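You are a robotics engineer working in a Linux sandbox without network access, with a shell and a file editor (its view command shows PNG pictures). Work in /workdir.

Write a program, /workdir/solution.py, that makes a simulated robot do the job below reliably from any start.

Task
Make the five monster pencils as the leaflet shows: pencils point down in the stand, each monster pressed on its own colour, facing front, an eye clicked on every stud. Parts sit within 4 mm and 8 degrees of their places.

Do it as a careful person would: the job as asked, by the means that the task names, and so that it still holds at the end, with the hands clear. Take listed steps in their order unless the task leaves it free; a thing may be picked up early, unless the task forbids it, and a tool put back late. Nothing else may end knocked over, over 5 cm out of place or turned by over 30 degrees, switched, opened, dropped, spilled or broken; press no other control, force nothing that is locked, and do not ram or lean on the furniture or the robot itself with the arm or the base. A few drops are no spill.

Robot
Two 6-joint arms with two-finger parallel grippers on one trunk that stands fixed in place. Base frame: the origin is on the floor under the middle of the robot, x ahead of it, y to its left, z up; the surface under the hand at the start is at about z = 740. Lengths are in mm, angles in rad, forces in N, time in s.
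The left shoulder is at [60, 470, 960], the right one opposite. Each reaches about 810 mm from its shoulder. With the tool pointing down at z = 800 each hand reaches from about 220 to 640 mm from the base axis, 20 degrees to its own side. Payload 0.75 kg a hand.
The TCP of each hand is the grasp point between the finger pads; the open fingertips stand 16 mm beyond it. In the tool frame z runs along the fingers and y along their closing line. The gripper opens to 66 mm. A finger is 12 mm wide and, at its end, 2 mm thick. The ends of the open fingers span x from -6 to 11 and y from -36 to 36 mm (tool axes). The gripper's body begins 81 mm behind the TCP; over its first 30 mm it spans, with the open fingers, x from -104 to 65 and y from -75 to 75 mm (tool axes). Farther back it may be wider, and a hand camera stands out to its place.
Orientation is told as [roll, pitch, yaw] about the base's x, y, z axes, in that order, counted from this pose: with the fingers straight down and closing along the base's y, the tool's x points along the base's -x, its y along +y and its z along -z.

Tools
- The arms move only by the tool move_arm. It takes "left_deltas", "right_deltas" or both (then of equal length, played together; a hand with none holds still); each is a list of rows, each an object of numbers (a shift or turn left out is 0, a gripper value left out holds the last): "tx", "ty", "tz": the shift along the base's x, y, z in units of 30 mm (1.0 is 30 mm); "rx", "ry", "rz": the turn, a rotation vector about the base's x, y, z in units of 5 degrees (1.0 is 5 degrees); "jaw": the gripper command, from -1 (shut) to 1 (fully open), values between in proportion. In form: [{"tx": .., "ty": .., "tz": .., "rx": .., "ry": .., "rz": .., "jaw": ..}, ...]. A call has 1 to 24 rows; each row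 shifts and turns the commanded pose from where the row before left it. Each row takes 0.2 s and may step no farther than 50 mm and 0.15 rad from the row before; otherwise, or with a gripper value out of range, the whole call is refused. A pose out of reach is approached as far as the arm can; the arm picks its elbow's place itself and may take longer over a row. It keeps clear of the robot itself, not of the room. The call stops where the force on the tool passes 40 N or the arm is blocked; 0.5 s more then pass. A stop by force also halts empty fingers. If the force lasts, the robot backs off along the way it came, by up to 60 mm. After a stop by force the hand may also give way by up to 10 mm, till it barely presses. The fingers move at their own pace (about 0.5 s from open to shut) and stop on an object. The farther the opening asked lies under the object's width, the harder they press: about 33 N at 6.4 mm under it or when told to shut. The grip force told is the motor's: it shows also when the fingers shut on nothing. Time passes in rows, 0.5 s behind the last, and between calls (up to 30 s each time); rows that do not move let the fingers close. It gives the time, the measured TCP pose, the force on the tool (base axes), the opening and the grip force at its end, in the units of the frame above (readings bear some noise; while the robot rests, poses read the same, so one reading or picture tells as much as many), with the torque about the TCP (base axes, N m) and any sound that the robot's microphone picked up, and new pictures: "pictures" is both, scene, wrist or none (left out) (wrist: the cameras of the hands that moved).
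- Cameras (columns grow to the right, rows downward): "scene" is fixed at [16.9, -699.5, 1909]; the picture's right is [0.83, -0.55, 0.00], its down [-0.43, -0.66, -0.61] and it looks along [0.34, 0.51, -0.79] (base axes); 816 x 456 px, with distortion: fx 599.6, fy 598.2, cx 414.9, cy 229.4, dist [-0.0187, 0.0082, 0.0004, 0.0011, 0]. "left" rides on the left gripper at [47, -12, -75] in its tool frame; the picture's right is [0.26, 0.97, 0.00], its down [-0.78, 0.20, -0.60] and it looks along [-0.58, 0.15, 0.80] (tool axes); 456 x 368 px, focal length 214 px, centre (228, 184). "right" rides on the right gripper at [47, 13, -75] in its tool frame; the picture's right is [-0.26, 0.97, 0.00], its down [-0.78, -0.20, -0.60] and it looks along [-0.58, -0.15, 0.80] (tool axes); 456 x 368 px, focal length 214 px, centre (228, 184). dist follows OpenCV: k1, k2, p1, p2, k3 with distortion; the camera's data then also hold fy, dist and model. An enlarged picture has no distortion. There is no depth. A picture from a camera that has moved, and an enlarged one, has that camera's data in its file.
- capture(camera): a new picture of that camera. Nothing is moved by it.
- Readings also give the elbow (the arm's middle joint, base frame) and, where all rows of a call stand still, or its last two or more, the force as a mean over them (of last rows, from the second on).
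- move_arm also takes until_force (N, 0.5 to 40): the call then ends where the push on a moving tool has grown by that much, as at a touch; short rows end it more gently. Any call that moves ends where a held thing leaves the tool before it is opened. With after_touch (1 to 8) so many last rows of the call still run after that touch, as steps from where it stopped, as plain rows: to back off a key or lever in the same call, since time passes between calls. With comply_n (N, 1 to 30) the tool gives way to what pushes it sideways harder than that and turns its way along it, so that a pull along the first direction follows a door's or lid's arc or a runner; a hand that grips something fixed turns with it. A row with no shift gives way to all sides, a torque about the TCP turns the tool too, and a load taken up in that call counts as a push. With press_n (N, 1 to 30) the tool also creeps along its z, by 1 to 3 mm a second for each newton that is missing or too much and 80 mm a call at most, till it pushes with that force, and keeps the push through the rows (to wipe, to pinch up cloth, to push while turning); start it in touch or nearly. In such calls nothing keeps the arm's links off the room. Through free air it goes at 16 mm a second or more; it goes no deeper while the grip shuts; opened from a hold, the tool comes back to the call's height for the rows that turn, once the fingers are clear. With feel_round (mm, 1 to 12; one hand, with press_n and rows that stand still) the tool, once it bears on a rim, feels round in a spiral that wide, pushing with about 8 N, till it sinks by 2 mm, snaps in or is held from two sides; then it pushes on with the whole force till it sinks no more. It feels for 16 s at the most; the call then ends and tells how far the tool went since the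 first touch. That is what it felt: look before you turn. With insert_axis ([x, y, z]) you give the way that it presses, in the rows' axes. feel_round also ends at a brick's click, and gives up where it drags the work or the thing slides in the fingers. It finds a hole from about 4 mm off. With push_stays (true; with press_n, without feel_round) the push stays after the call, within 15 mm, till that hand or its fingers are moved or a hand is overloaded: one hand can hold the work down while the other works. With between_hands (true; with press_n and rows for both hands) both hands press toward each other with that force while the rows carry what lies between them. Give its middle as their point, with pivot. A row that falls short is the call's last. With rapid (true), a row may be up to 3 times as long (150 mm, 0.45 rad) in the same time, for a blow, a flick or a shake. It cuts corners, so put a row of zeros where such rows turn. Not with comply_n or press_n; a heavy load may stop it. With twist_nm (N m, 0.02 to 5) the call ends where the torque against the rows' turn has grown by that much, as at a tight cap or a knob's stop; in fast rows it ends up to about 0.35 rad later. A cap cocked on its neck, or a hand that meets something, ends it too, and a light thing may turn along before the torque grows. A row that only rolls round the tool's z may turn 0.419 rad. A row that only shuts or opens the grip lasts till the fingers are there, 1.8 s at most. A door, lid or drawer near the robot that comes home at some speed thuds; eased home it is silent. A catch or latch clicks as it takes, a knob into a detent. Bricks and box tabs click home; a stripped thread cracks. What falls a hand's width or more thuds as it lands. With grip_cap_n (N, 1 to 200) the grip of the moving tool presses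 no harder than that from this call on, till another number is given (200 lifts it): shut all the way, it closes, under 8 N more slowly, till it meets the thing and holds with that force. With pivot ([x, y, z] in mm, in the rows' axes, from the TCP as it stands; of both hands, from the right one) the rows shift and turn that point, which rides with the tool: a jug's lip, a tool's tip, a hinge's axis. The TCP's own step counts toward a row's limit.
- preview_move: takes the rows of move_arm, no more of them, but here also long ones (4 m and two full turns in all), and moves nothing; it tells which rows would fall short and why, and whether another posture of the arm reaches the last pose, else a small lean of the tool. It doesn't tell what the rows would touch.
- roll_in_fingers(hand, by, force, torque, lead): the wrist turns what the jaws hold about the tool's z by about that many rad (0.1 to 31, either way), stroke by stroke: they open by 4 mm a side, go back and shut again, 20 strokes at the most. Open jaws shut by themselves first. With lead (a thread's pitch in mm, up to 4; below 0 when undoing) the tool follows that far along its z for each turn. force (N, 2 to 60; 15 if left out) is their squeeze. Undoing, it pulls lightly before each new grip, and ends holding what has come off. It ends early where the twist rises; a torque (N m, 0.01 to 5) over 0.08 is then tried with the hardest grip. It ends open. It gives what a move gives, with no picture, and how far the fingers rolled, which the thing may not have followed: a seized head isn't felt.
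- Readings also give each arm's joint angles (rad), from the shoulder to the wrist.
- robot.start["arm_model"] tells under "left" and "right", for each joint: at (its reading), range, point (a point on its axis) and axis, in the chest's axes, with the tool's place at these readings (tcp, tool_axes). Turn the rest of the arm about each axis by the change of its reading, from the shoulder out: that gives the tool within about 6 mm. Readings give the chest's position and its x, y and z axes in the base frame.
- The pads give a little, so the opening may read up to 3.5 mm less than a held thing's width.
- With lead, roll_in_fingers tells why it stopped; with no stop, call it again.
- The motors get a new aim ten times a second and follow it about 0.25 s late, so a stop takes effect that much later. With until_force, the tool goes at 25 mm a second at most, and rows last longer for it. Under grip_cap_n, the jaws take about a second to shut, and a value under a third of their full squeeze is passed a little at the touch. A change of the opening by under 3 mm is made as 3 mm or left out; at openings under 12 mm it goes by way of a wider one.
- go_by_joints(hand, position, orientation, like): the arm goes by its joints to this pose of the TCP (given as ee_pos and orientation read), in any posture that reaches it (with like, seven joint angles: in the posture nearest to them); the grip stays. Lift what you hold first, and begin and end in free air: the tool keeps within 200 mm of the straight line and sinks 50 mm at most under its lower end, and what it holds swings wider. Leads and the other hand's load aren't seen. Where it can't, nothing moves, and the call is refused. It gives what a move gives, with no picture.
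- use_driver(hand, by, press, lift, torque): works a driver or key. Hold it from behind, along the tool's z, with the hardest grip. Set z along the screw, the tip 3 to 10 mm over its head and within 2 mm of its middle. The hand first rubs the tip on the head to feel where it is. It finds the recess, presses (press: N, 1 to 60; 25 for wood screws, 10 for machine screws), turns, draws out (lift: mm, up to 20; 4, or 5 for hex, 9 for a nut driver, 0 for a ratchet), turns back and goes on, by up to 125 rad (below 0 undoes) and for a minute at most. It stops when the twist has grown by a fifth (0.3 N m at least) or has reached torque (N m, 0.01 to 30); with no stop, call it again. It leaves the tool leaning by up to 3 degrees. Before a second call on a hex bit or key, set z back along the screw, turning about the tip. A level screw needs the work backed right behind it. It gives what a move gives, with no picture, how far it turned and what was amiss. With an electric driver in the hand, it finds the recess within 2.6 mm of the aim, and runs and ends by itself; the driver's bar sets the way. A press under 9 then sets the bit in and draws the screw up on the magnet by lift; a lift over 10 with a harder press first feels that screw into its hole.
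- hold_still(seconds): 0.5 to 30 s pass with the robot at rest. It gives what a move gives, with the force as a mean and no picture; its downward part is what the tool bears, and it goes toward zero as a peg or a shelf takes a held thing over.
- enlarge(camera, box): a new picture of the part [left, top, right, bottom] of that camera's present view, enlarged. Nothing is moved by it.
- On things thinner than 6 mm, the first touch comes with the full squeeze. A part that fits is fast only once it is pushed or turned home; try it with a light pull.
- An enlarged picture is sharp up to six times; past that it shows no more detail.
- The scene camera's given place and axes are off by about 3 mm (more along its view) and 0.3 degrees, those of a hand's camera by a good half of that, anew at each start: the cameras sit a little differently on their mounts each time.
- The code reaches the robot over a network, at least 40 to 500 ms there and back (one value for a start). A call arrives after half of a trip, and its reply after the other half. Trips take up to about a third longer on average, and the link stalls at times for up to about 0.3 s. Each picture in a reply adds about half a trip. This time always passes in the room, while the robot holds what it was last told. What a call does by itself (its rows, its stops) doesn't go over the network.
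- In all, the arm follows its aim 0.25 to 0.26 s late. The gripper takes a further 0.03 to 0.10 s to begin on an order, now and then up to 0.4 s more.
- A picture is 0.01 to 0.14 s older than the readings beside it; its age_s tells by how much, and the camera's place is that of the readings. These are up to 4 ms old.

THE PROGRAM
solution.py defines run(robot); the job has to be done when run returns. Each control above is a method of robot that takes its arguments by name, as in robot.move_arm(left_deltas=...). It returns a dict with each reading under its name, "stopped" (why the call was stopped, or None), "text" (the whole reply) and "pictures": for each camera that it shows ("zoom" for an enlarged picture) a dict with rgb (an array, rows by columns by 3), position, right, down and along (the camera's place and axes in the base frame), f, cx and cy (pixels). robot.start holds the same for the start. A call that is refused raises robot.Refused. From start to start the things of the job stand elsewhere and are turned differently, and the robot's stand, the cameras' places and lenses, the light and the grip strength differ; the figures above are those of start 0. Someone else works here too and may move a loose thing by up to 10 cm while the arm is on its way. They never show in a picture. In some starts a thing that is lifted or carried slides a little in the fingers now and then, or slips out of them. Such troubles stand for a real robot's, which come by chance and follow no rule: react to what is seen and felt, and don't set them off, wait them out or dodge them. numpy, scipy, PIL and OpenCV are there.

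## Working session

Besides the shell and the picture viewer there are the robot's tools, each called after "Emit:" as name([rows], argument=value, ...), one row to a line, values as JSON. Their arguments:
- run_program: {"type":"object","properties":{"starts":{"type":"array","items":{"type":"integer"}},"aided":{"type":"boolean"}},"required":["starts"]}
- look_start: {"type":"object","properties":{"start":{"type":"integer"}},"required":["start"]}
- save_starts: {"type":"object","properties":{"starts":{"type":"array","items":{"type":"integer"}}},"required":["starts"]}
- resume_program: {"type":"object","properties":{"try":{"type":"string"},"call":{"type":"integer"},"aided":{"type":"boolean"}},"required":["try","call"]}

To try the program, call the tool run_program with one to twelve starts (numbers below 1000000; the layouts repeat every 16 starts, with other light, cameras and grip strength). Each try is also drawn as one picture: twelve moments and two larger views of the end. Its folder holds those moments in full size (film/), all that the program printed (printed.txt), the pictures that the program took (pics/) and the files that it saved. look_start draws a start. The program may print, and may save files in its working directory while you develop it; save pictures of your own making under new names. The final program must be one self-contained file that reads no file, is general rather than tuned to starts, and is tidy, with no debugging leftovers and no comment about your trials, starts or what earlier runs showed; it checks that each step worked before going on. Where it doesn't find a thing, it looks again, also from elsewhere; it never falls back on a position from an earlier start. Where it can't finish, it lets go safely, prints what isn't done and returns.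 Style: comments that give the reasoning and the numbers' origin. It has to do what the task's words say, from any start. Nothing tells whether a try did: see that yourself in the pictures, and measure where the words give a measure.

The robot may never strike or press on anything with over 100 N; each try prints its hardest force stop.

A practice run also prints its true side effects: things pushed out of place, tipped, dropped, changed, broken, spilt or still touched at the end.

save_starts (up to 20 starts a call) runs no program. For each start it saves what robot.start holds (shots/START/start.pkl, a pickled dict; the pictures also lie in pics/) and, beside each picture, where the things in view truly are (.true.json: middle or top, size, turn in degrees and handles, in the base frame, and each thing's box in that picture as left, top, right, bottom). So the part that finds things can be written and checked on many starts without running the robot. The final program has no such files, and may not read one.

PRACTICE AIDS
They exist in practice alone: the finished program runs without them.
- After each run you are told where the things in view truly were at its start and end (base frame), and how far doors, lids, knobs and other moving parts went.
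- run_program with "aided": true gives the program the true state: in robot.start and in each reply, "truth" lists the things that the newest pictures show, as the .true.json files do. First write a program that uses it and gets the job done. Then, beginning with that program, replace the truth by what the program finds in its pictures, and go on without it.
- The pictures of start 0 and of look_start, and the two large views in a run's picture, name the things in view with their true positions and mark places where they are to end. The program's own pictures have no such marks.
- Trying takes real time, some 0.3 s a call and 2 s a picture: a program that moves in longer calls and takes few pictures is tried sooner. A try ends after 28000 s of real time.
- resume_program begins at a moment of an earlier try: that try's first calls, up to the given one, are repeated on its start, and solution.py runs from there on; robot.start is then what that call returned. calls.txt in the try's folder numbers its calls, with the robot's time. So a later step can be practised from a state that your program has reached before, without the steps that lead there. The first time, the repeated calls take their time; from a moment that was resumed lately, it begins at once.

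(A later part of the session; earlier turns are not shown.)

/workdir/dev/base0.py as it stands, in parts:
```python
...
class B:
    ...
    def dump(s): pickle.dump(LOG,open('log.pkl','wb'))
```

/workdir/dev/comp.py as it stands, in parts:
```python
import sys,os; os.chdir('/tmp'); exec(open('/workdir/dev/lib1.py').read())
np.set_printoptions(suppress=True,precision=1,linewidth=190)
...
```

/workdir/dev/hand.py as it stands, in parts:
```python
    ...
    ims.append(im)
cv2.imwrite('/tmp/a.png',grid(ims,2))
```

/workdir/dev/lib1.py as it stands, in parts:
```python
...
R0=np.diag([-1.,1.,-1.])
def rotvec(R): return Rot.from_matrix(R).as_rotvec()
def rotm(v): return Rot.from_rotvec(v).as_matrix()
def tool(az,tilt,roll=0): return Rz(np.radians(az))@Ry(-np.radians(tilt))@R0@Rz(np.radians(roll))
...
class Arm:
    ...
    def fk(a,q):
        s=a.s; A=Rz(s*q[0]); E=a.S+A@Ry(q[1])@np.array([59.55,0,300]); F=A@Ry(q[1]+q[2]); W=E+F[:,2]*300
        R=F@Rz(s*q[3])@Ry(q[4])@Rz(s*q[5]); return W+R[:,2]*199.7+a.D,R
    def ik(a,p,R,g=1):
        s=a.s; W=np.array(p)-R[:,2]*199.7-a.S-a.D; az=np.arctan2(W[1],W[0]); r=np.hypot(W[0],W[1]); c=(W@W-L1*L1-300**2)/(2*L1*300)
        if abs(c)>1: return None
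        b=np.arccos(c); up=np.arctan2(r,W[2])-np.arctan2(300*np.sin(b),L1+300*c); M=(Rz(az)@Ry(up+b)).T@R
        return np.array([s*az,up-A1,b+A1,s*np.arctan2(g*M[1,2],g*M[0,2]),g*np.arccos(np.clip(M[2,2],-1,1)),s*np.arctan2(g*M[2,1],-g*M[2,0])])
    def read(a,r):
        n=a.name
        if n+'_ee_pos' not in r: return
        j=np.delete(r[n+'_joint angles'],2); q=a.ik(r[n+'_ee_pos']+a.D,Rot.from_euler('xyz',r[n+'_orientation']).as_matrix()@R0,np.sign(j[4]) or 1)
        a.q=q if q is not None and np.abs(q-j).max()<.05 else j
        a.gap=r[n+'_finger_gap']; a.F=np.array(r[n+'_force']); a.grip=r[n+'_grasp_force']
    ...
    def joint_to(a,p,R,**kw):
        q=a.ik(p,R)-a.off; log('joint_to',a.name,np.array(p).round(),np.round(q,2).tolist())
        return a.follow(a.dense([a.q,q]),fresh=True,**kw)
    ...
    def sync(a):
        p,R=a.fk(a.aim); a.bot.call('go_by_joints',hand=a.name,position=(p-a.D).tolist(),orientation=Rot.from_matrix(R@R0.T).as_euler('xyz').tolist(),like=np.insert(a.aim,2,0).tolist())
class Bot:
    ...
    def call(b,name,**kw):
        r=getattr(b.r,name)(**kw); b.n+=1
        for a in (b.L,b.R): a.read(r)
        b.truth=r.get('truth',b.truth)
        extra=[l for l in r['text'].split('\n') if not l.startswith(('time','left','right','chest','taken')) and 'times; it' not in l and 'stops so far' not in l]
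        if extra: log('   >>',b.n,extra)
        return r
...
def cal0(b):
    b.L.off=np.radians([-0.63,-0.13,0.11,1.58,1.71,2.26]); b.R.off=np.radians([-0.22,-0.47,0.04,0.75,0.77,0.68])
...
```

```bash
cd /workdir; cat > /tmp/p.py <<'E'
import sys,os; os.chdir('/tmp'); exec(open('/workdir/dev/lib1.py').read())
D=pickle.load(open('/workdir/runs/014_start0/D.pkl','rb')); n=len(D)//4; a=Arm(None,'right')
def jac(a,q):
    p,R=a.fk(q); J=np.zeros((6,6))
    for i in range(6):
        qq=q.copy(); qq[i]+=1e-5; pp,RR=a.fk(qq); J[:,i]=np.r_[pp-p,rotvec(RR@R.T)]/1e-5
    return J
def fuse(r):
    j=np.delete(r['right_joint angles'],2); p,R=a.fk(j); J=jac(a,j); e=np.r_[r['right_ee_pos']+a.D-p,rotvec(Rot.from_euler('xyz',r['right_orientation']).as_matrix()@R0@R.T)]
    w=np.r_[[1/.12]*3,[1/.9e-3]*3]; return j,j+np.linalg.lstsq(np.r_[J*w[:,None],np.eye(6)/.6e-3],np.r_[e*w,np.zeros(6)],rcond=None)[0]
im=np.full((400,4*400,3),255,np.uint8)
for k in range(4):
    d=D[k*n:k*n+n]; j=d[0][0]; A=np.array([x[1]-D[0][1] for x in d])*1e3; Q=np.array([fuse(x[2])[1]-D[0][1] for x in d])*1e3; Q0=np.array([fuse(x[2])[0]-D[0][1] for x in d])*1e3
    s=180/np.abs(A[:,j]).max(); P=np.c_[200+400*k+A[:,j]*s,200-(Q[:,j]-Q[:,j].mean())*s].astype(int)
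    cv2.polylines(im,[P[:41]],False,(200,0,0)); cv2.polylines(im,[P[41:]],False,(0,0,255))
    for i,p in enumerate(P): cv2.circle(im,tuple(p),2,(0,0,255) if i>=41 else (200,0,0),-1)
    cv2.putText(im,f'j{j} amp {180/s:.0f} mean {Q[:,j].mean():.1f}',(400*k+5,15),0,.45,(0,0,0))
    if k in(0,1):
        for i in list(range(8,41,2))+list(range(41,n)): print(round(A[i,j],1),Q[i],Q0[i],d[i][2]['right_ee_pos'],d[i][2]['right_orientation'])
cv2.imwrite('/tmp/a.png',im)
E
python3 /tmp/p.py
```

```text
8.0 [ 5.1  9.6  5.8  3.1  6.  -0.9] [ 5.  10.   6.7  3.2  6.7 -1.3] [494.2, -44.6, 970.2] [-0.033, -0.7, 0.311]
6.0 [ 5.4 10.3  4.5  3.3  6.3 -0.9] [ 5.  10.   4.7  3.2  6.7 -1.3] [494.2, -44.3, 970.2] [-0.033, -0.7, 0.311]
4.0 [ 5.1 10.6  4.8  3.2  6.2 -1.1] [ 5.  10.   4.7  3.2  6.7 -1.3] [494.3, -44.5, 969.9] [-0.033, -0.7, 0.312]
2.0 [ 4.9 11.3  4.5  3.1  5.6 -3. ] [ 5.  12.   4.7  3.2  5.7 -3.3] [494.4, -44.5, 969.7] [-0.035, -0.7, 0.314]
0.0 [ 2.6 12.1  3.2  3.1  5.9 -3.1] [ 2.  12.   2.7  3.2  5.7 -3.3] [495.5, -45.3, 969.7] [-0.036, -0.7, 0.312]
-2.0 [ 1.9 12.1  4.7  3.6  3.7 -5.1] [ 2.  12.   4.7  3.2  3.7 -5.3] [495.8, -45.4, 969.3] [-0.035, -0.698, 0.314]
-4.0 [-0.7 12.5  4.9  4.9  6.5 -5.2] [ 0.  12.   4.7  5.2  6.7 -5.3] [496.6, -47.0, 968.6] [-0.037, -0.697, 0.311]
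-6.0 [-2.2 13.6  2.7  6.5  8.8 -4.6] [-2.  14.   2.7  6.2  8.7 -5.3] [497.1, -47.6, 968.5] [-0.035, -0.695, 0.305]
-8.0 [-5.4 14.4  0.9  8.2  8.6 -5.1] [-5.  14.   0.7  8.2  8.7 -5.3] [498.6, -48.5, 968.6] [-0.033, -0.695, 0.302]
-6.0 [-5.6 14.8  0.8  8.1  8.3 -5.1] [-5.  14.   0.7  8.2  8.7 -5.3] [498.8, -48.5, 968.4] [-0.033, -0.695, 0.302]
-4.0 [-5.5 15.6 -0.3  8.1  8.6 -5.1] [-5.  16.  -0.3  8.2  8.7 -5.3] [498.8, -48.4, 968.4] [-0.033, -0.695, 0.302]
-2.0 [-5.2 15.9  2.1  4.7  1.2 -3.3] [-5.  16.   2.7  5.2  1.7 -3.3] [499.2, -47.5, 968.1] [-0.033, -0.7, 0.305]
0.0 [-2.8 16.1  5.8  1.3  0.1  0. ] [-3.  16.   6.7  1.2  0.7 -0.3] [498.2, -47.0, 966.9] [-0.035, -0.698, 0.307]
2.0 [-1.1 16.2  6.1  1.4  0.1 -0. ] [-2.  16.   6.7  1.2  0.7 -0.3] [497.3, -46.3, 966.7] [-0.035, -0.698, 0.309]
4.0 [ 1.6 15.7  6.6 -0.8  0.3  3.9] [ 2.  16.   6.7 -0.8  0.7  3.7] [496.3, -45.6, 966.9] [-0.033, -0.7, 0.309]
6.0 [ 3.7 16.5  6.5 -0.7  0.9  4.1] [ 4.  17.   6.7 -0.8  0.7  3.7] [495.4, -44.7, 966.5] [-0.035, -0.698, 0.31]
8.0 [ 3.9 16.6  6.5  5.4  3.4 -5. ] [ 4.  17.   6.7  5.2  3.7 -5.3] [494.5, -44.7, 965.7] [-0.037, -0.693, 0.317]
8.0 [ 3.9 16.6  6.4  5.4  3.4 -5. ] [ 4.  17.   6.7  5.2  3.7 -5.3] [494.5, -44.6, 965.8] [-0.037, -0.693, 0.317]
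-8.0 [-4.9 16.8  5.8  3.1  2.8 -3.3] [-5.  17.   6.7  3.2  3.7 -3.3] [498.7, -48.3, 966.1] [-0.038, -0.695, 0.309]
-8.0 [-5.7 16.9  6.4  2.5  0.6 -3.3] [-5.  17.   6.7  3.2  0.7 -3.3] [499.1, -48.5, 966.0] [-0.039, -0.697, 0.309]
8.0 [ 3.3 17.1  6.7  3.7  0.7 -2.6] [ 4.  17.   6.7  3.2  0.7 -3.3] [495.1, -44.6, 965.7] [-0.035, -0.695, 0.314]
8.0 [ 4.5 17.1  6.7  3.4  0.8 -0.8] [ 5.  17.   6.7  3.2  0.7 -1.3] [494.6, -44.1, 965.7] [-0.035, -0.695, 0.314]
0.0 [ 0.1 17.   6.8  8.4  0.9 -6.6] [ 0.  17.   6.7  8.2  0.7 -7.3] [495.8, -45.7, 965.3] [-0.035, -0.693, 0.312]
-8.0 [-4.7 17.   7.   1.4  0.7 -3.2] [-5.  17.   6.7  1.2  0.7 -3.3] [498.6, -48.3, 965.8] [-0.039, -0.696, 0.311]
0.0 [-4.2 17.1  7.   2.9  1.1 -1.1] [-3.  17.   6.7  3.2  0.7 -1.3] [498.3, -48.1, 965.6] [-0.037, -0.695, 0.307]
16.0 [12.2 17.5  6.2  5.   1.3 -1. ] [12.  17.   6.7  5.2  1.7 -1.3] [491.2, -40.5, 965.5] [-0.035, -0.695, 0.321]
0.0 [-0.5 17.5  6.3  8.1  0.2 -5.1] [ 0.  17.   6.7  8.2  0.7 -5.3] [496.4, -45.7, 965.3] [-0.033, -0.693, 0.311]
-16.0 [-12.   16.9   8.   -2.1  -1.2   3.8] [-12.   17.    7.7  -1.8  -1.3   3.7] [502.0, -51.6, 965.9] [-0.037, -0.7, 0.298]
0.0 [-4.1 17.5  7.5  6.1  6.9 -5. ] [-3.  17.   7.7  6.2  6.7 -5.3] [497.6, -48.8, 964.5] [-0.042, -0.688, 0.309]
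16.0 [-2.2 18.  20.2 -0.8 -2.1  2.1] [-2.  17.  20.7 -0.8 -1.3  1.7] [496.3, -49.0, 960.3] [-0.045, -0.688, 0.314]
12.0 [-1.8 17.8 21.1 -0.7  1.6  1.7] [-2.  17.  20.7 -0.8  1.7  1.7] [495.7, -49.7, 959.8] [-0.049, -0.684, 0.316]
8.0 [-1.3 17.9 16.9  1.9  6.6 -2.9] [-2.  17.  16.7  1.2  6.7 -3.3] [495.5, -49.4, 960.8] [-0.05, -0.682, 0.317]
4.0 [-1.2 18.6 14.2  5.1  5.5 -3. ] [-2.  19.  14.7  5.2  5.7 -3.3] [495.5, -48.5, 961.4] [-0.046, -0.684, 0.314]
0.0 [-1.2 18.6  9.1  5.6  5.  -1.1] [-2.  19.   9.7  5.2  5.7 -1.3] [496.2, -47.5, 963.4] [-0.038, -0.688, 0.309]
-4.0 [-1.3 19.1  7.4  3.3  3.5  1.8] [-2.  19.   7.7  3.2  3.7  1.7] [496.8, -47.1, 964.0] [-0.038, -0.691, 0.307]
-8.0 [-0.7 18.7 -0.7  4.9 10.4 -1.4] [ 0.  19.  -0.3  5.2 10.7 -1.3] [497.2, -46.7, 966.8] [-0.037, -0.693, 0.307]
-12.0 [-0.7 18.9 -2.2  4.9  3.9 -5.3] [ 0.  19.  -2.3  5.2  3.7 -5.3] [497.7, -45.3, 967.8] [-0.035, -0.698, 0.311]
-16.0 [-1.2 19.4 -4.1  5.3  3.4 -3.3] [-2.  19.  -4.3  5.2  3.7 -3.3] [498.1, -45.0, 968.2] [-0.031, -0.7, 0.307]
-12.0 [-1.1 19.2 -6.   3.4  1.7 -0.3] [-2.  19.  -6.3  3.2  1.7 -0.3] [498.6, -44.5, 969.4] [-0.028, -0.703, 0.304]
-8.0 [-0.3 19.1 -2.   3.5 -1.3 -1.1] [ 0.  19.  -2.3  3.2 -1.3 -1.3] [497.9, -44.4, 968.1] [-0.028, -0.702, 0.307]
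-4.0 [-0.7 18.8  0.9 -0.7 -0.9  2.1] [ 0.  19.   0.7 -0.8 -1.3  1.7] [498.1, -45.4, 967.4] [-0.033, -0.702, 0.307]
0.0 [-0.5 19.5  2.9  6.3  3.6 -1.1] [ 0.  19.   2.7  6.2  3.7 -1.3] [496.8, -45.9, 965.3] [-0.033, -0.693, 0.307]
4.0 [-0.9 19.4  4.2  6.2  3.2 -1.1] [-2.  19.   4.7  6.2  3.7 -1.3] [496.8, -46.1, 964.9] [-0.035, -0.693, 0.307]
8.0 [-1.2 19.6 11.9  3.6  3.7 -0. ] [-2.  19.  11.7  3.2  3.7 -0.3] [496.1, -47.9, 961.9] [-0.042, -0.686, 0.311]
12.0 [-0.9 19.4 13.4  1.3  3.4  0.5] [ 0.  19.  13.7  1.2  3.7 -0.3] [496.1, -48.1, 961.6] [-0.044, -0.688, 0.312]
16.0 [-0.5 19.4 18.4 -1.2 -1.5  5.8] [ 0.  19.  18.7 -0.8 -1.3  5.7] [495.8, -48.1, 960.2] [-0.044, -0.688, 0.312]
16.0 [-0.4 19.6 18.3  3.   3.2  3.8] [ 0.  19.  18.7  3.2  3.7  3.7] [495.1, -48.6, 959.4] [-0.044, -0.682, 0.311]
-16.0 [-0.3 19.5 -0.2  5.5  0.4 -5. ] [ 0.  19.  -0.3  5.2  0.7 -5.3] [497.4, -44.8, 966.8] [-0.032, -0.698, 0.311]
-16.0 [-0.6 20.3 -4.3  6.2  0.4 -5.1] [ 0.  19.  -4.3  6.2  0.7 -5.3] [498.1, -44.1, 967.9] [-0.03, -0.7, 0.309]
16.0 [-0.7 19.9 10.1  8.5  0.6 -6.6] [ 0.  19.   9.7  8.2  0.7 -7.3] [495.8, -46.6, 962.2] [-0.038, -0.688, 0.314]
16.0 [-0.7 19.9 15.7  8.6  1.1 -6.5] [ 0.  19.  14.7  8.2  0.7 -7.3] [494.9, -47.7, 960.0] [-0.042, -0.683, 0.316]
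0.0 [-0.5 19.7 13.2  6.2  1.1 -4.9] [ 0.  19.  13.7  6.2  1.7 -5.3] [495.6, -47.1, 961.3] [-0.042, -0.686, 0.316]
-16.0 [-0.8 19.3 -2.4  5.3  3.5 -4.9] [ 0.  19.  -2.3  5.2  3.7 -5.3] [497.8, -45.2, 967.6] [-0.033, -0.698, 0.309]
0.0 [-0.5 19.8 -0.5  3.3  3.2  2.2] [ 0.  19.  -0.3  3.2  3.7  1.7] [497.7, -45.4, 966.7] [-0.031, -0.698, 0.303]
32.0 [-0.3 20.6 30.8  8.6  1.8 -7. ] [ 0.  21.  30.7  8.2  1.7 -7.3] [492.6, -50.3, 953.7] [-0.054, -0.668, 0.325]
0.0 [-0.6 20.4 13.3  6.5  1.6 -4.9] [ 0.  21.  13.7  6.2  1.7 -5.3] [495.5, -47.4, 960.9] [-0.042, -0.684, 0.316]
-32.0 [ -0.9  19.5 -18.4   4.7   3.8  -3. ] [  0.   19.  -18.3   5.2   3.7  -3.3] [500.0, -42.6, 973.9] [-0.023, -0.712, 0.3]
0.0 [-1.  20.1  1.7  5.1  0.5  0.1] [ 0.  21.   2.7  5.2  0.7 -0.3] [497.5, -45.4, 965.8] [-0.031, -0.696, 0.305]
```

View /tmp/a.png

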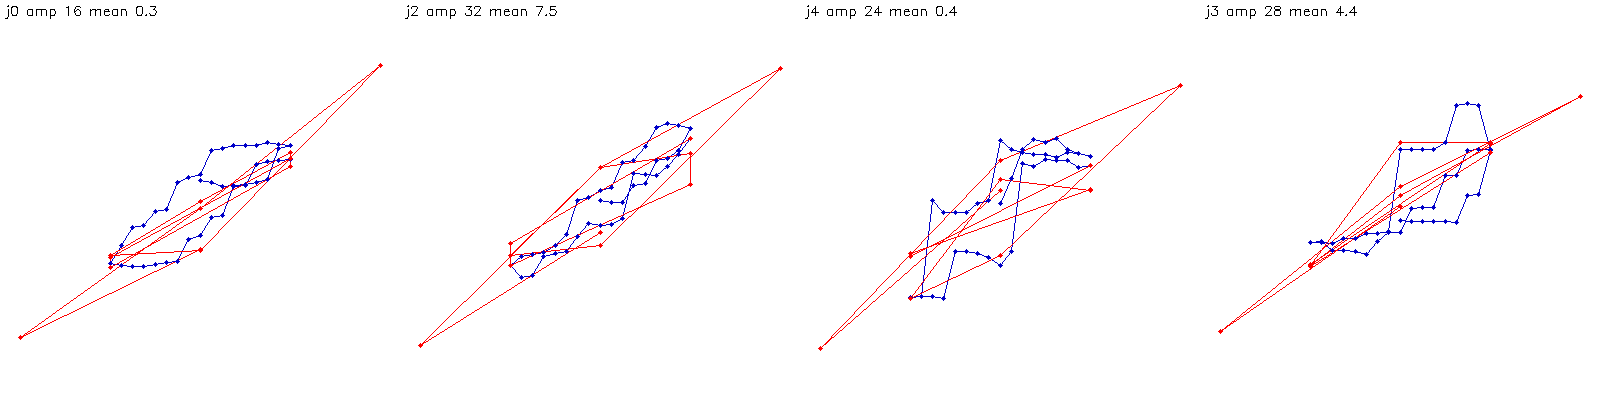

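```bash
cd /workdir; cat >> /tmp/p.py <<'E'
print('-----')
u=2*np.pi/4096
Q=np.array([np.delete(x[2]['right_joint angles'],2) for x in D])
print([sorted(set((Q[:,j]*1e3).round().astype(int).tolist())) for j in (0,2,4)])
for name,f in (('raw',lambda j:j),('deround',lambda j:np.round(j/u)*u)):
    E=[]
    for x in D:
        r=x[2]; j=f(np.delete(r['right_joint angles'],2)); p,R=a.fk(j); E.append(np.r_[r['right_ee_pos']+a.D-p,1e3*rotvec(Rot.from_euler('xyz',r['right_orientation']).as_matrix()@R0@R.T)])
    print(name,np.mean(E,0).round(2).tolist(),np.std(E,0).round(2).tolist())
k=2; d=D[k*n:k*n+n]
for x in d[:46]:
    r=x[2]; pa,Ra=a.fk(x[1]); Rr=Rot.from_euler('xyz',r['right_orientation']).as_matrix()@R0
    print(round((x[1]-D[0][1])[4]*1e3,1),(fuse(r)[1]-x[1])*1e3,r['right_ee_pos']+a.D-pa,rotvec(Rr@Ra.T)*1e3,r['time'],r['right_force'],r['right_torque'])
E
python3 /tmp/p.py | sed -n '/-----/,$p'
```

```text
-----
[[885, 892, 894, 895, 897, 899, 901, 902, 909], [1211, 1223, 1225, 1227, 1229, 1230, 1232, 1234, 1236, 1237, 1239, 1241, 1243, 1244, 1246, 1248, 1250, 1260], [820, 827, 831, 833, 834, 836, 838, 840, 841, 843, 845, 846, 848, 850, 855]]
raw [0.08, 0.03, 0.0, 0.79, -0.75, -0.57] [0.25, 0.27, 0.43, 1.04, 0.87, 1.06]
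deround [0.15, 0.01, 0.04, 0.85, -0.94, -0.48] [0.36, 0.41, 0.48, 1.26, 1.06, 1.28]
0.0 [-0.5 20.3  3.6  4.8 -0.   1.9] [ -0.6  -0.2 -14. ] [-14.   17.5  -3.4] 141.3 [4.5, 5.3, 2.5] [-0.15, 0.12, -0.08]
1.5 [-0.6 20.1  4.3  4.9  1.8  1.6] [ -0.8  -0.9 -14.3] [-15.3  19.2  -2.9] 142.6 [-1.2, -2.1, -0.3] [0.16, -0.03, 0.08]
3.0 [-0.8 20.1  4.6  4.8  4.2  1.6] [ -0.9  -1.4 -14.6] [-19.   21.2  -5.3] 143.8 [-2.1, -3.3, -0.9] [0.17, -0.05, 0.07]
4.5 [-0.5 20.1  3.9  4.8  4.   1.6] [ -0.8  -1.  -14.3] [-17.9  20.5  -4.6] 145.1 [-1.9, -1.9, -0.6] [0.14, -0.03, 0.05]
6.0 [-0.4 20.1  4.1  3.1  2.1  1.8] [ -0.7  -0.9 -14.1] [-16.2  17.9  -2.8] 146.3 [4.2, 3.8, 2.0] [-0.05, 0.11, -0.06]
7.5 [-0.3 20.3  4.3  2.9  1.   1.9] [ -0.7  -0.7 -14.2] [-16.6  16.8  -3.4] 147.5 [2.6, 2.6, 1.4] [-0.01, 0.11, -0.06]
9.0 [-0.4 20.3  5.1  2.9 -1.9  1.5] [ -0.7  -0.5 -14.3] [-15.8  17.   -0.6] 148.8 [1.9, 2.6, 1.0] [-0.03, 0.08, -0.02]
10.5 [-0.3 19.9  6.3  2.9 -3.9  1.6] [ -0.7  -0.2 -14.4] [-14.7  16.4   0.2] 150.0 [1.9, 3.0, 1.6] [-0.02, 0.12, -0.05]
12.0 [ 0.2 20.5  9.3  1.5 -5.8  1.9] [ -1.1  -0.2 -15.7] [-15.7  17.1   1.6] 151.3 [4.8, 6.5, 2.5] [-0.14, 0.15, -0.12]
10.5 [ 0.1 20.7  9.4  1.2 -4.   2. ] [ -1.1  -0.6 -16. ] [-18.2  17.3  -0.4] 152.5 [3.2, 4.5, 2.5] [-0.14, 0.16, -0.11]
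9.0 [ 0.1 20.6  9.7  1.2 -2.3  2. ] [ -1.3  -1.  -16.2] [-19.3  18.   -1.2] 153.7 [3.4, 4.3, 2.5] [-0.05, 0.15, -0.12]
7.5 [-0.  19.7 11.3  1.2 -1.5  2.1] [ -1.4  -1.3 -16.4] [-20.4  18.7  -1.9] 155.0 [-2.0, -1.4, -0.9] [0.06, -0.01, -0.03]
6.0 [-0.  20.2 10.1  1.3  0.5  2. ] [ -1.4  -1.5 -16.4] [-21.5  19.4  -2.7] 156.2 [-1.4, -1.8, -0.8] [0.05, 0.03, 0.03]
4.5 [ 0.  20.1 10.   1.3  2.   2. ] [ -1.4  -1.7 -16.5] [-22.6  20.   -3.4] 157.5 [-1.7, -1.0, 0.1] [0.03, 0.02, 0.01]
3.0 [-0.2 19.8 10.2  1.3  3.7  1.9] [ -1.5  -2.2 -16.5] [-23.7  20.7  -4.2] 158.8 [-5.1, -7.3, -1.4] [0.17, -0.06, 0.07]
1.5 [-0.1 20.1  8.7  1.3  5.6  1.8] [ -1.5  -2.3 -16.2] [-24.8  21.4  -5. ] 159.9 [-3.9, -6.5, -3.8] [0.17, -0.05, 0.08]
0.0 [ 0.1 20.4  7.2  1.6  8.4  2.1] [ -1.5  -2.3 -15.9] [-24.5  22.5  -6.4] 161.2 [-4.7, -5.8, -2.4] [0.14, -0.07, 0.08]
-1.5 [ 0.4 20.5  6.7 -0.5  1.9  1.7] [ -1.   -1.2 -15.2] [-20.6  17.4  -0.7] 162.3 [2.8, 3.3, 1.8] [-0.13, 0.14, -0.12]
-3.0 [ 0.5 20.4  7.2 -0.6  3.   1.8] [ -1.1  -1.3 -15.4] [-21.7  18.1  -1.4] 163.6 [0.5, 0.0, 0.7] [-0.06, 0.08, -0.07]
-4.5 [ 0.4 20.2  7.8 -0.5  3.3  1.8] [ -1.3  -1.6 -15.5] [-22.8  18.8  -2.2] 164.8 [1.3, 0.2, 1.2] [-0.07, 0.09, -0.08]
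-6.0 [ 0.5 20.3  7.7 -0.5  4.7  1.8] [ -1.4  -1.8 -15.6] [-23.9  19.5  -2.9] 166.0 [-1.4, -2.2, -0.8] [0.08, 0.01, 0.0]
-7.5 [ 0.6 20.5  7.  -0.3  6.2  0.1] [ -1.4  -1.9 -15.7] [-24.7  19.2  -2.7] 167.2 [-4.5, -6.8, -1.9] [0.15, -0.1, 0.08]
-9.0 [ 0.8 20.4  5.8 -0.4  9.3  0.5] [ -1.4  -2.  -15.4] [-26.5  19.7  -6.1] 168.4 [-4.5, -7.3, -2.1] [0.11, -0.06, 0.08]
-10.5 [ 0.5 20.1  6.3  5.1 -2.  -1.3] [ -1.4   0.  -14.8] [-16.6  18.5   1.6] 169.7 [2.0, 3.9, 2.0] [-0.16, 0.02, -0.12]
-12.0 [ 0.5 20.3  6.4  5.2 -0.6 -1.5] [ -1.5  -0.2 -15.2] [-18.1  20.2   1.8] 170.9 [2.2, 2.2, 1.1] [-0.09, 0.02, -0.04]
-10.5 [ 0.4 20.3  6.5  5.2 -2.  -1.5] [ -1.4  -0.1 -15.1] [-17.   19.5   2.6] 172.2 [1.4, 2.4, 1.5] [-0.12, 0.03, -0.07]
-9.0 [ 0.3 20.4  6.7  5.2 -3.5 -1.5] [ -1.3   0.1 -15.1] [-15.9  18.8   3.3] 173.4 [2.1, 2.7, 1.3] [-0.15, 0.03, -0.09]
-7.5 [ 0.2 20.2  7.3  5.1 -5.2 -1.5] [ -1.2   0.3 -15.1] [-14.8  18.1   4.1] 174.6 [0.9, 2.6, 0.1] [-0.16, 0.02, -0.04]
-6.0 [-0.1 20.8  7.5  5.2 -0.4 -3.2] [ -1.4  -0.7 -15.9] [-20.3  20.6   1.3] 175.9 [-0.3, -2.1, -0.5] [0.15, -0.04, 0.02]
-4.5 [-0.  20.9  7.5  3.3 -2.  -3.2] [ -1.1  -0.5 -15.7] [-20.3  18.5   2.8] 177.1 [0.6, 0.6, 0.3] [0.01, 0.07, -0.01]
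-3.0 [ 0.2 20.9  7.6  1.2 -3.8 -1.3] [ -0.9  -0.2 -15.5] [-18.6  15.9   3.5] 178.4 [3.5, 4.2, 2.0] [-0.09, 0.17, -0.13]
-1.5 [ 0.1 20.6  8.8  1.1 -5.8 -1.2] [ -0.8  -0.1 -15.6] [-17.5  15.2   4.3] 179.6 [3.0, 4.2, 1.5] [-0.07, 0.14, -0.12]
0.0 [-0.  20.5  9.6  1.4 -8.3 -1.2] [ -0.9   0.1 -15.6] [-17.   16.5   5. ] 180.8 [2.3, 5.0, 1.4] [-0.14, 0.17, -0.06]
1.5 [ 0.1 20.  10.1  1.2 -7.9  4. ] [ -1.    0.  -15.6] [-14.1  15.4   0.1] 182.1 [1.1, 2.2, -0.5] [0.1, -0.07, 0.12]
3.0 [ 0.  20.1 10.   1.1  2.3 -1.2] [ -1.4  -1.8 -16.5] [-24.9  19.2  -0.5] 183.4 [-3.9, -5.9, -2.6] [0.14, -0.12, 0.06]
4.5 [-0.  20.   9.8  1.3  0.4 -1.3] [ -1.2  -1.4 -16.2] [-22.4  19.    1.5] 184.6 [-4.1, -4.8, -1.1] [0.1, -0.1, 0.1]
6.0 [ 0.  20.7  7.9  1.5 -0.2 -1. ] [ -1.2  -1.1 -15.7] [-21.3  18.4   0.3] 185.9 [-3.3, -3.3, -1.9] [0.1, -0.05, 0.08]
7.5 [-0.  20.6  7.3  1.4 -1.9 -1.1] [ -0.9  -0.6 -15.2] [-20.2  17.7   1.1] 187.1 [2.9, 5.0, 2.2] [-0.11, 0.09, -0.08]
9.0 [ 0.  20.6  7.6  1.4 -3.3 -1. ] [ -0.9  -0.5 -15.3] [-19.1  17.    1.8] 188.3 [2.1, 3.3, 1.1] [-0.12, 0.11, -0.12]
10.5 [ 0.  19.9  9.3  1.3 -5.7 -1.4] [ -0.8  -0.2 -15.4] [-18.   16.3   4.6] 189.6 [2.2, 3.5, 1.6] [-0.06, 0.03, -0.05]
12.0 [-0.1 19.7  9.4  8.2 -7.1 -5.2] [ -1.6   0.4 -15.8] [-14.8  19.5   5.9] 190.8 [3.2, 4.7, 0.8] [0.02, -0.03, 0.05]
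12.0 [-0.3 19.8  9.8  8.2 -7.  -5.2] [ -1.6   0.2 -16. ] [-14.8  19.5   5.9] 192.1 [3.2, 5.2, 1.8] [0.01, -0.01, 0.04]
-12.0 [-0.3 19.3 11.1  4.8  4.9 -3.3] [ -1.9  -2.3 -17. ] [-26.1  22.8  -1. ] 193.5 [-0.6, -1.6, 0.1] [-0.13, 0.15, -0.14]
-12.0 [-0.2 19.8  9.7  4.8  5.3 -3.4] [ -1.8  -2.1 -16.8] [-26.1  22.8  -1. ] 194.7 [-1.5, -2.3, -1.6] [-0.15, 0.14, -0.12]
12.0 [ -0.6  19.4  10.    1.1 -10.2  -0.3] [ -0.6   0.1 -15. ] [-14.8  14.2   4.6] 195.9 [3.3, 4.7, 1.2] [0.22, -0.04, 0.13]
12.0 [ -0.4  19.1  11.5  -0.6 -10.3   0.3] [ -0.7  -0.1 -15.3] [-16.2  13.8   3.3] 197.1 [3.7, 3.6, 0.0] [0.18, -0.02, 0.06]
```

```bash
cd /workdir; cat > /tmp/p2.py <<'E'
exec(open('/tmp/p.py').read().split('im=np.full')[0])
Q=np.array([fuse(x[2])[1] for x in D]); 
def play(A,h):
    q=A[0]; o=[]
    for x in A: q=np.clip(q,x-h,x+h); o.append(q)
    return np.array(o)
def score(f,name):
    A=np.array([a.ik(*f(*a.fk(x[1]))) for x in D]); out=[]
    for j in (0,2,3,4,5):
        out.append(min((round(float(np.std((play(A[:,j],h*1e-3)-Q[:,j])[10:])*1e3),2),h) for h in np.arange(0,8,.5).tolist()))
    print(name,out); return A
score(lambda p,R:(p,R),'none')
def eul(st,ps=0):
    return lambda p,R:(np.round((p-a.D)/ps)*ps+a.D if ps else p,Rot.from_euler('xyz',np.round(Rot.from_matrix(R@R0.T).as_euler('xyz')/st)*st).as_matrix()@R0)
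for st in (.01,np.radians(.5),.005,np.radians(1)):
    for ps in (0,1,.5): score(eul(st,ps),f'euler {st:.4f} {ps}')
score(lambda p,R:(p,rotm(np.round(rotvec(R@R0.T),2))@R0),'rotvec')
score(lambda p,R:(p,Rot.from_quat(np.round(Rot.from_matrix(R).as_quat(),2)).as_matrix()),'quat')
for x in D[2*n:2*n+42]:
    p,R=a.fk(x[1]); print(np.round(Rot.from_matrix(R@R0.T).as_euler('xyz'),4).tolist(),x[2]['right_orientation'],np.round(p-a.D,2).tolist(),x[2]['right_ee_pos'])
E
python3 /tmp/p2.py; head -8 runs/014_start0/calls.txt | cut -c1-400; sed -n 100,103p runs/014_start0/calls.txt | cut -c1-400
```

```text
none [(1.17, 1.5), (3.22, 0.5), (2.96, 4.5), (3.49, 2.5), (3.02, 0.0)]
euler 0.0100 0 [(0.95, 2.0), (4.1, 5.5), (4.82, 7.5), (5.51, 5.0), (4.54, 5.5)]
euler 0.0100 1 [(0.75, 2.5), (4.83, 6.5), (4.88, 7.5), (5.63, 6.0), (4.92, 5.0)]
euler 0.0100 0.5 [(0.97, 2.5), (4.04, 6.0), (4.91, 7.5), (5.46, 5.5), (4.58, 5.5)]
euler 0.0087 0 [(0.74, 3.5), (3.28, 5.0), (4.24, 6.5), (4.06, 4.0), (3.79, 7.5)]
euler 0.0087 1 [(0.77, 3.5), (3.6, 6.0), (4.12, 5.0), (4.13, 7.5), (3.36, 7.5)]
euler 0.0087 0.5 [(0.75, 3.5), (3.05, 4.0), (4.22, 6.5), (3.99, 4.0), (3.89, 7.5)]
euler 0.0050 0 [(0.85, 2.5), (2.62, 3.0), (3.04, 5.5), (3.3, 3.5), (2.91, 5.5)]
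euler 0.0050 1 [(0.79, 2.5), (2.83, 4.5), (3.1, 5.5), (3.27, 5.0), (2.89, 5.5)]
euler 0.0050 0.5 [(0.81, 2.5), (2.64, 4.0), (3.01, 5.5), (3.22, 4.0), (2.94, 5.5)]
euler 0.0175 0 [(1.48, 5.0), (4.02, 7.5), (5.99, 7.5), (6.2, 7.5), (7.22, 7.5)]
euler 0.0175 1 [(1.47, 5.0), (4.33, 7.5), (5.98, 7.5), (6.26, 7.5), (7.3, 7.5)]
euler 0.0175 0.5 [(1.54, 5.0), (3.95, 6.5), (5.99, 7.5), (6.25, 7.5), (7.23, 7.5)]
rotvec [(0.76, 3.0), (2.4, 4.0), (3.78, 6.5), (3.44, 6.0), (3.56, 7.5)]
quat [(1.29, 3.0), (3.13, 7.0), (6.63, 7.5), (4.87, 7.5), (5.94, 7.5)]
[-0.0203, -0.7169, 0.3014] [-0.031, -0.696, 0.305] [497.67, -45.18, 979.05] [497.1, -45.4, 965.0]
[-0.0214, -0.7159, 0.3014] [-0.033, -0.693, 0.306] [497.59, -45.44, 978.92] [496.8, -46.3, 964.6]
[-0.0225, -0.7149, 0.3014] [-0.038, -0.689, 0.306] [497.52, -45.7, 978.8] [496.6, -47.1, 964.2]
[-0.0236, -0.7139, 0.3013] [-0.038, -0.689, 0.306] [497.44, -45.96, 978.67] [496.6, -47.0, 964.4]
[-0.0248, -0.7129, 0.3013] [-0.038, -0.691, 0.307] [497.36, -46.22, 978.55] [496.7, -47.1, 964.4]
[-0.0259, -0.712, 0.3013] [-0.04, -0.691, 0.307] [497.28, -46.48, 978.43] [496.6, -47.2, 964.2]
[-0.027, -0.711, 0.3012] [-0.04, -0.69, 0.309] [497.21, -46.75, 978.3] [496.5, -47.2, 964.0]
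[-0.0281, -0.71, 0.3012] [-0.04, -0.69, 0.309] [497.13, -47.01, 978.18] [496.4, -47.2, 963.8]
[-0.0292, -0.709, 0.3012] [-0.042, -0.688, 0.311] [497.05, -47.27, 978.06] [496.0, -47.5, 962.4]
[-0.0281, -0.71, 0.3012] [-0.044, -0.688, 0.311] [497.13, -47.01, 978.18] [496.0, -47.6, 962.2]
[-0.027, -0.711, 0.3012] [-0.044, -0.688, 0.311] [497.21, -46.75, 978.3] [495.9, -47.7, 962.1]
[-0.0259, -0.712, 0.3013] [-0.044, -0.688, 0.311] [497.28, -46.48, 978.43] [495.9, -47.8, 962.0]
[-0.0248, -0.7129, 0.3013] [-0.044, -0.688, 0.311] [497.36, -46.22, 978.55] [496.0, -47.7, 962.1]
[-0.0236, -0.7139, 0.3013] [-0.044, -0.688, 0.311] [497.44, -45.96, 978.67] [496.0, -47.7, 962.2]
[-0.0225, -0.7149, 0.3014] [-0.044, -0.688, 0.311] [497.52, -45.7, 978.8] [496.0, -47.9, 962.3]
[-0.0214, -0.7159, 0.3014] [-0.044, -0.688, 0.311] [497.59, -45.44, 978.92] [496.1, -47.7, 962.7]
[-0.0203, -0.7169, 0.3014] [-0.042, -0.688, 0.309] [497.67, -45.18, 979.05] [496.2, -47.5, 963.1]
[-0.0192, -0.7178, 0.3014] [-0.038, -0.695, 0.313] [497.74, -44.92, 979.17] [496.7, -46.1, 964.0]
[-0.0181, -0.7188, 0.3015] [-0.038, -0.695, 0.313] [497.82, -44.65, 979.3] [496.7, -46.0, 963.9]
[-0.0169, -0.7198, 0.3015] [-0.038, -0.695, 0.313] [497.9, -44.39, 979.42] [496.6, -46.0, 963.9]
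[-0.0158, -0.7208, 0.3015] [-0.038, -0.695, 0.313] [497.97, -44.13, 979.55] [496.6, -45.9, 963.9]
[-0.0147, -0.7218, 0.3015] [-0.038, -0.696, 0.314] [498.05, -43.87, 979.67] [496.6, -45.8, 964.0]
[-0.0136, -0.7227, 0.3015] [-0.039, -0.696, 0.312] [498.12, -43.61, 979.8] [496.7, -45.6, 964.4]
[-0.0124, -0.7237, 0.3016] [-0.026, -0.701, 0.312] [498.19, -43.35, 979.93] [496.8, -43.3, 965.1]
[-0.0113, -0.7247, 0.3016] [-0.026, -0.7, 0.313] [498.27, -43.09, 980.06] [496.8, -43.3, 964.9]
[-0.0124, -0.7237, 0.3016] [-0.026, -0.7, 0.313] [498.19, -43.35, 979.93] [496.8, -43.4, 964.8]
[-0.0136, -0.7227, 0.3015] [-0.026, -0.7, 0.313] [498.12, -43.61, 979.8] [496.8, -43.5, 964.7]
[-0.0147, -0.7218, 0.3015] [-0.026, -0.7, 0.313] [498.05, -43.87, 979.67] [496.8, -43.6, 964.6]
[-0.0158, -0.7208, 0.3015] [-0.033, -0.695, 0.314] [497.97, -44.13, 979.55] [496.6, -44.8, 963.6]
[-0.0169, -0.7198, 0.3015] [-0.035, -0.696, 0.316] [497.9, -44.39, 979.42] [496.8, -44.9, 963.7]
[-0.0181, -0.7188, 0.3015] [-0.035, -0.698, 0.316] [497.82, -44.65, 979.3] [496.9, -44.9, 963.8]
[-0.0192, -0.7178, 0.3014] [-0.035, -0.698, 0.316] [497.74, -44.92, 979.17] [496.9, -45.0, 963.6]
[-0.0203, -0.7169, 0.3014] [-0.035, -0.696, 0.316] [497.67, -45.18, 979.05] [496.8, -45.1, 963.4]
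[-0.0214, -0.7159, 0.3014] [-0.033, -0.697, 0.309] [497.59, -45.44, 978.92] [496.6, -45.4, 963.3]
[-0.0225, -0.7149, 0.3014] [-0.046, -0.689, 0.316] [497.52, -45.7, 978.8] [496.1, -47.5, 962.3]
[-0.0236, -0.7139, 0.3013] [-0.044, -0.689, 0.316] [497.44, -45.96, 978.67] [496.2, -47.4, 962.5]
[-0.0248, -0.7129, 0.3013] [-0.044, -0.689, 0.314] [497.36, -46.22, 978.55] [496.2, -47.3, 962.8]
[-0.0259, -0.712, 0.3013] [-0.044, -0.689, 0.314] [497.28, -46.48, 978.43] [496.4, -47.1, 963.2]
[-0.027, -0.711, 0.3012] [-0.044, -0.689, 0.314] [497.21, -46.75, 978.3] [496.3, -47.2, 963.0]
[-0.0281, -0.71, 0.3012] [-0.044, -0.689, 0.316] [497.13, -47.01, 978.18] [496.3, -47.2, 962.8]
[-0.0292, -0.709, 0.3012] [-0.04, -0.686, 0.314] [497.05, -47.27, 978.06] [495.5, -46.9, 962.3]
[-0.0292, -0.709, 0.3012] [-0.04, -0.686, 0.314] [497.05, -47.27, 978.06] [495.5, -47.1, 962.1]
1 0.3 s capture
2 1.8 s go_by_joints
3 3.0 s go_by_joints
4 5.5 s move_arm
5 8.2 s move_arm
6 9.6 s move_arm
7 10.8 s move_arm
8 12.0 s move_arm
100 126.5 s move_arm
101 127.7 s move_arm
102 128.9 s move_arm
103 130.1 s move_arm
```

```bash
cd /workdir; cat > /tmp/p2.py <<'E'
exec(open('/tmp/p.py').read().split('im=np.full')[0])
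import itertools
Q=np.array([fuse(x[2])[1] for x in D]); A0=np.array([x[1] for x in D]); Ji=np.linalg.inv(jac(a,A0[0]))
P=[a.fk(q) for q in A0]; RR=Rot.from_matrix(np.array([p[1]@R0.T for p in P]))
H=np.array([2.5,17,4,3,3,3])*1e-3
def sc(A):
    q=A[:,0]; o=[]
    for i in range(A.shape[1]): q=np.clip(q,A[:,i]-H,A[:,i]+H); o.append(q)
    return (np.stack(o,1)-Q)[:,10:].std(1)[:,[0,2,3,4,5]]*1e3
print(sc(A0[None]))
for name,to,fr in (('xyz',lambda R:R.as_euler('xyz'),lambda e:Rot.from_euler('xyz',e)),('XYZ',lambda R:R.as_euler('XYZ'),lambda e:Rot.from_euler('XYZ',e)),('rv',lambda R:R.as_rotvec(),Rot.from_rotvec),('rvfull',lambda R:(R*Rot.from_matrix(R0)).as_rotvec(),lambda e:Rot.from_rotvec(e)*Rot.from_matrix(R0).inv())):
  for st in (.01,np.radians(.5),.005,np.radians(1),.02):
    E=to(RR); ph=np.array(list(itertools.product(np.arange(8)/8,repeat=3)))
    As=np.array([A0+(fr((np.round(E/st+p)-p)*st)*RR.inv()).as_rotvec()@Ji[:,3:].T for p in ph]); s=sc(As); i=np.argmin((s**2).sum(1)); print(name,round(st,4),ph[i],s[i])
E
python3 /tmp/p2.py
```

```text
[[1.3 3.9 3.1 3.5 3. ]]
xyz 0.01 [0.1 0.4 0.8] [0.7 3.1 3.8 4.7 4.1]
xyz 0.0087 [0.1 0.8 0.8] [0.8 2.4 4.4 4.2 4.3]
xyz 0.005 [0.4 0.  0.8] [1.  2.4 3.1 3.3 2.9]
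xyz 0.0175 [0.4 0.9 0.6] [1.2 5.8 6.2 8.2 6.7]
xyz 0.02 [0.1 0.8 0.9] [1.3 6.3 6.3 8.5 7. ]
XYZ 0.01 [0.9 0.4 0.1] [0.8 2.7 4.6 3.9 3.8]
XYZ 0.0087 [0.6 0.5 0.6] [0.8 2.5 3.9 3.8 3.6]
XYZ 0.005 [0.4 0.  0.5] [1.1 2.5 3.3 3.6 2.9]
XYZ 0.0175 [0.9 0.2 0.6] [1.2 3.8 6.8 6.  7. ]
XYZ 0.02 [0.9 0.4 0.4] [1.3 4.2 8.  5.6 6.3]
rv 0.01 [0.8 0.1 0.2] [0.9 3.  4.3 4.  4.1]
rv 0.0087 [0.9 0.5 0.9] [0.8 2.5 3.8 3.7 3.7]
rv 0.005 [0.8 0.5 0.9] [1.  2.3 3.  3.4 3. ]
rv 0.0175 [0.2 0.9 0.1] [1.1 4.6 6.3 7.2 5.5]
rv 0.02 [0.8 0.8 0.1] [1.2 5.  7.9 7.  6.4]
rvfull 0.01 [0.1 0.5 0.5] [0.8 2.1 4.5 3.3 4.1]
rvfull 0.0087 [0.4 0.5 0.1] [0.8 2.3 3.9 3.7 3.4]
rvfull 0.005 [0.  0.4 0.5] [1.  2.7 3.  3.4 3. ]
rvfull 0.0175 [0.2 0.4 0.9] [1.  4.2 6.6 6.2 5.4]
rvfull 0.02 [0.8 0.9 0.8] [1.  4.3 6.9 6.6 6.1]
```

```bash
cd /workdir; cat > dev/t8.py <<'E'
def run(robot):
    b=Bot(robot); cal0(b); L,A=b.L,b.R; L.sync(); A.sync(); D=[]
    L.joint_to([300,380,1000],tool(0,0))
    A.joint_to([480,-100,950],tool(0,0)); a0=A.aim.copy()
    def go(tag,**row):
        r=b.call('move_arm',right_deltas=[row]); r.pop('truth',0); D.append((tag,row,r))
    for k in range(12): go('idle',tx=0.)
    for k in range(30): go('rz',rz=.0172)
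    for k in range(8): go('idle',tx=0.)
    for k in range(30): go('ry',ry=.0172)
    for k in range(8): go('idle',tx=0.)
    for k in range(30): go('tx',tx=.01)
    for k in range(8): go('idle',tx=0.)
    for k in range(30): go('tz',tz=-.02)
    for k in range(8): go('idle',tx=0.)
    pickle.dump(D,open('D.pkl','wb'))
E
cat dev/lib1.py dev/t8.py > solution.py
```

```text
(no output)
```

Emit:
run_program(starts=[0], aided=true)

```text
start 0: the program ran to its end; ended at 211 s after 169 calls; force stops 0; side effects: none; picture: runs/015_start0/film.png
truly, at the start (base frame, mm): class pencil middle [507.0, 347.0, 767.0], turned -90.0 degrees; class pencil middle [507.0, 233.0, 767.0], turned -90.0 degrees; class pencil middle [507.0, 385.0, 767.0], turned -90.0 degrees; class pencil middle [507.0, 309.0, 767.0], turned -90.0 degrees; class pencil middle [507.0, 271.0, 767.0], turned -90.0 degrees; knitted monster middle [530.0, -242.0, 792.0], turned -81.0 degrees; snap-on eye middle [442.0, -101.0, 758.0], turned -98.0 degrees; knitted monster middle [615.0, -205.0, 792.0], turned -90.0 degrees; snap-on eye middle [432.0, -172.0, 758.0], turned -107.0 degrees; snap-on eye middle [432.0, -223.0, 758.0], turned -126.0 degrees; knitted monster middle [530.0, -317.0, 792.0], turned -93.0 degrees; snap-on eye middle [432.0, -276.0, 758.0], turned -97.0 degrees; snap-on eye middle [377.0, -145.0, 758.0], turned -126.0 degrees; knitted monster middle [615.0, -355.0, 792.0], turned -104.0 degrees; snap-on eye middle [377.0, -199.0, 758.0], turned -50.0 degrees; knitted monster middle [615.0, -280.0, 792.0], turned -85.0 degrees
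truly, at the end (base frame, mm): class pencil middle [507.0, 347.0, 767.0], turned -90.0 degrees; class pencil middle [507.0, 233.0, 767.0], turned -90.0 degrees; class pencil middle [507.0, 385.0, 767.0], turned -90.0 degrees; class pencil middle [507.0, 309.0, 767.0], turned -90.0 degrees; class pencil middle [507.0, 271.0, 767.0], turned -90.0 degrees; knitted monster middle [530.0, -242.0, 792.0], turned -81.0 degrees; snap-on eye middle [442.0, -101.0, 758.0], turned -98.0 degrees; knitted monster middle [615.0, -205.0, 792.0], turned -90.0 degrees; snap-on eye middle [432.0, -172.0, 758.0], turned -107.0 degrees; snap-on eye middle [432.0, -223.0, 758.0], turned -126.0 degrees; knitted monster middle [530.0, -317.0, 792.0], turned -93.0 degrees; snap-on eye middle [432.0, -276.0, 758.0], turned -97.0 degrees; snap-on eye middle [377.0, -145.0, 758.0], turned -126.0 degrees; knitted monster middle [615.0, -355.0, 792.0], turned -104.0 degrees; snap-on eye middle [377.0, -199.0, 758.0], turned -50.0 degrees; knitted monster middle [615.0, -280.0, 792.0], turned -85.0 degrees
```

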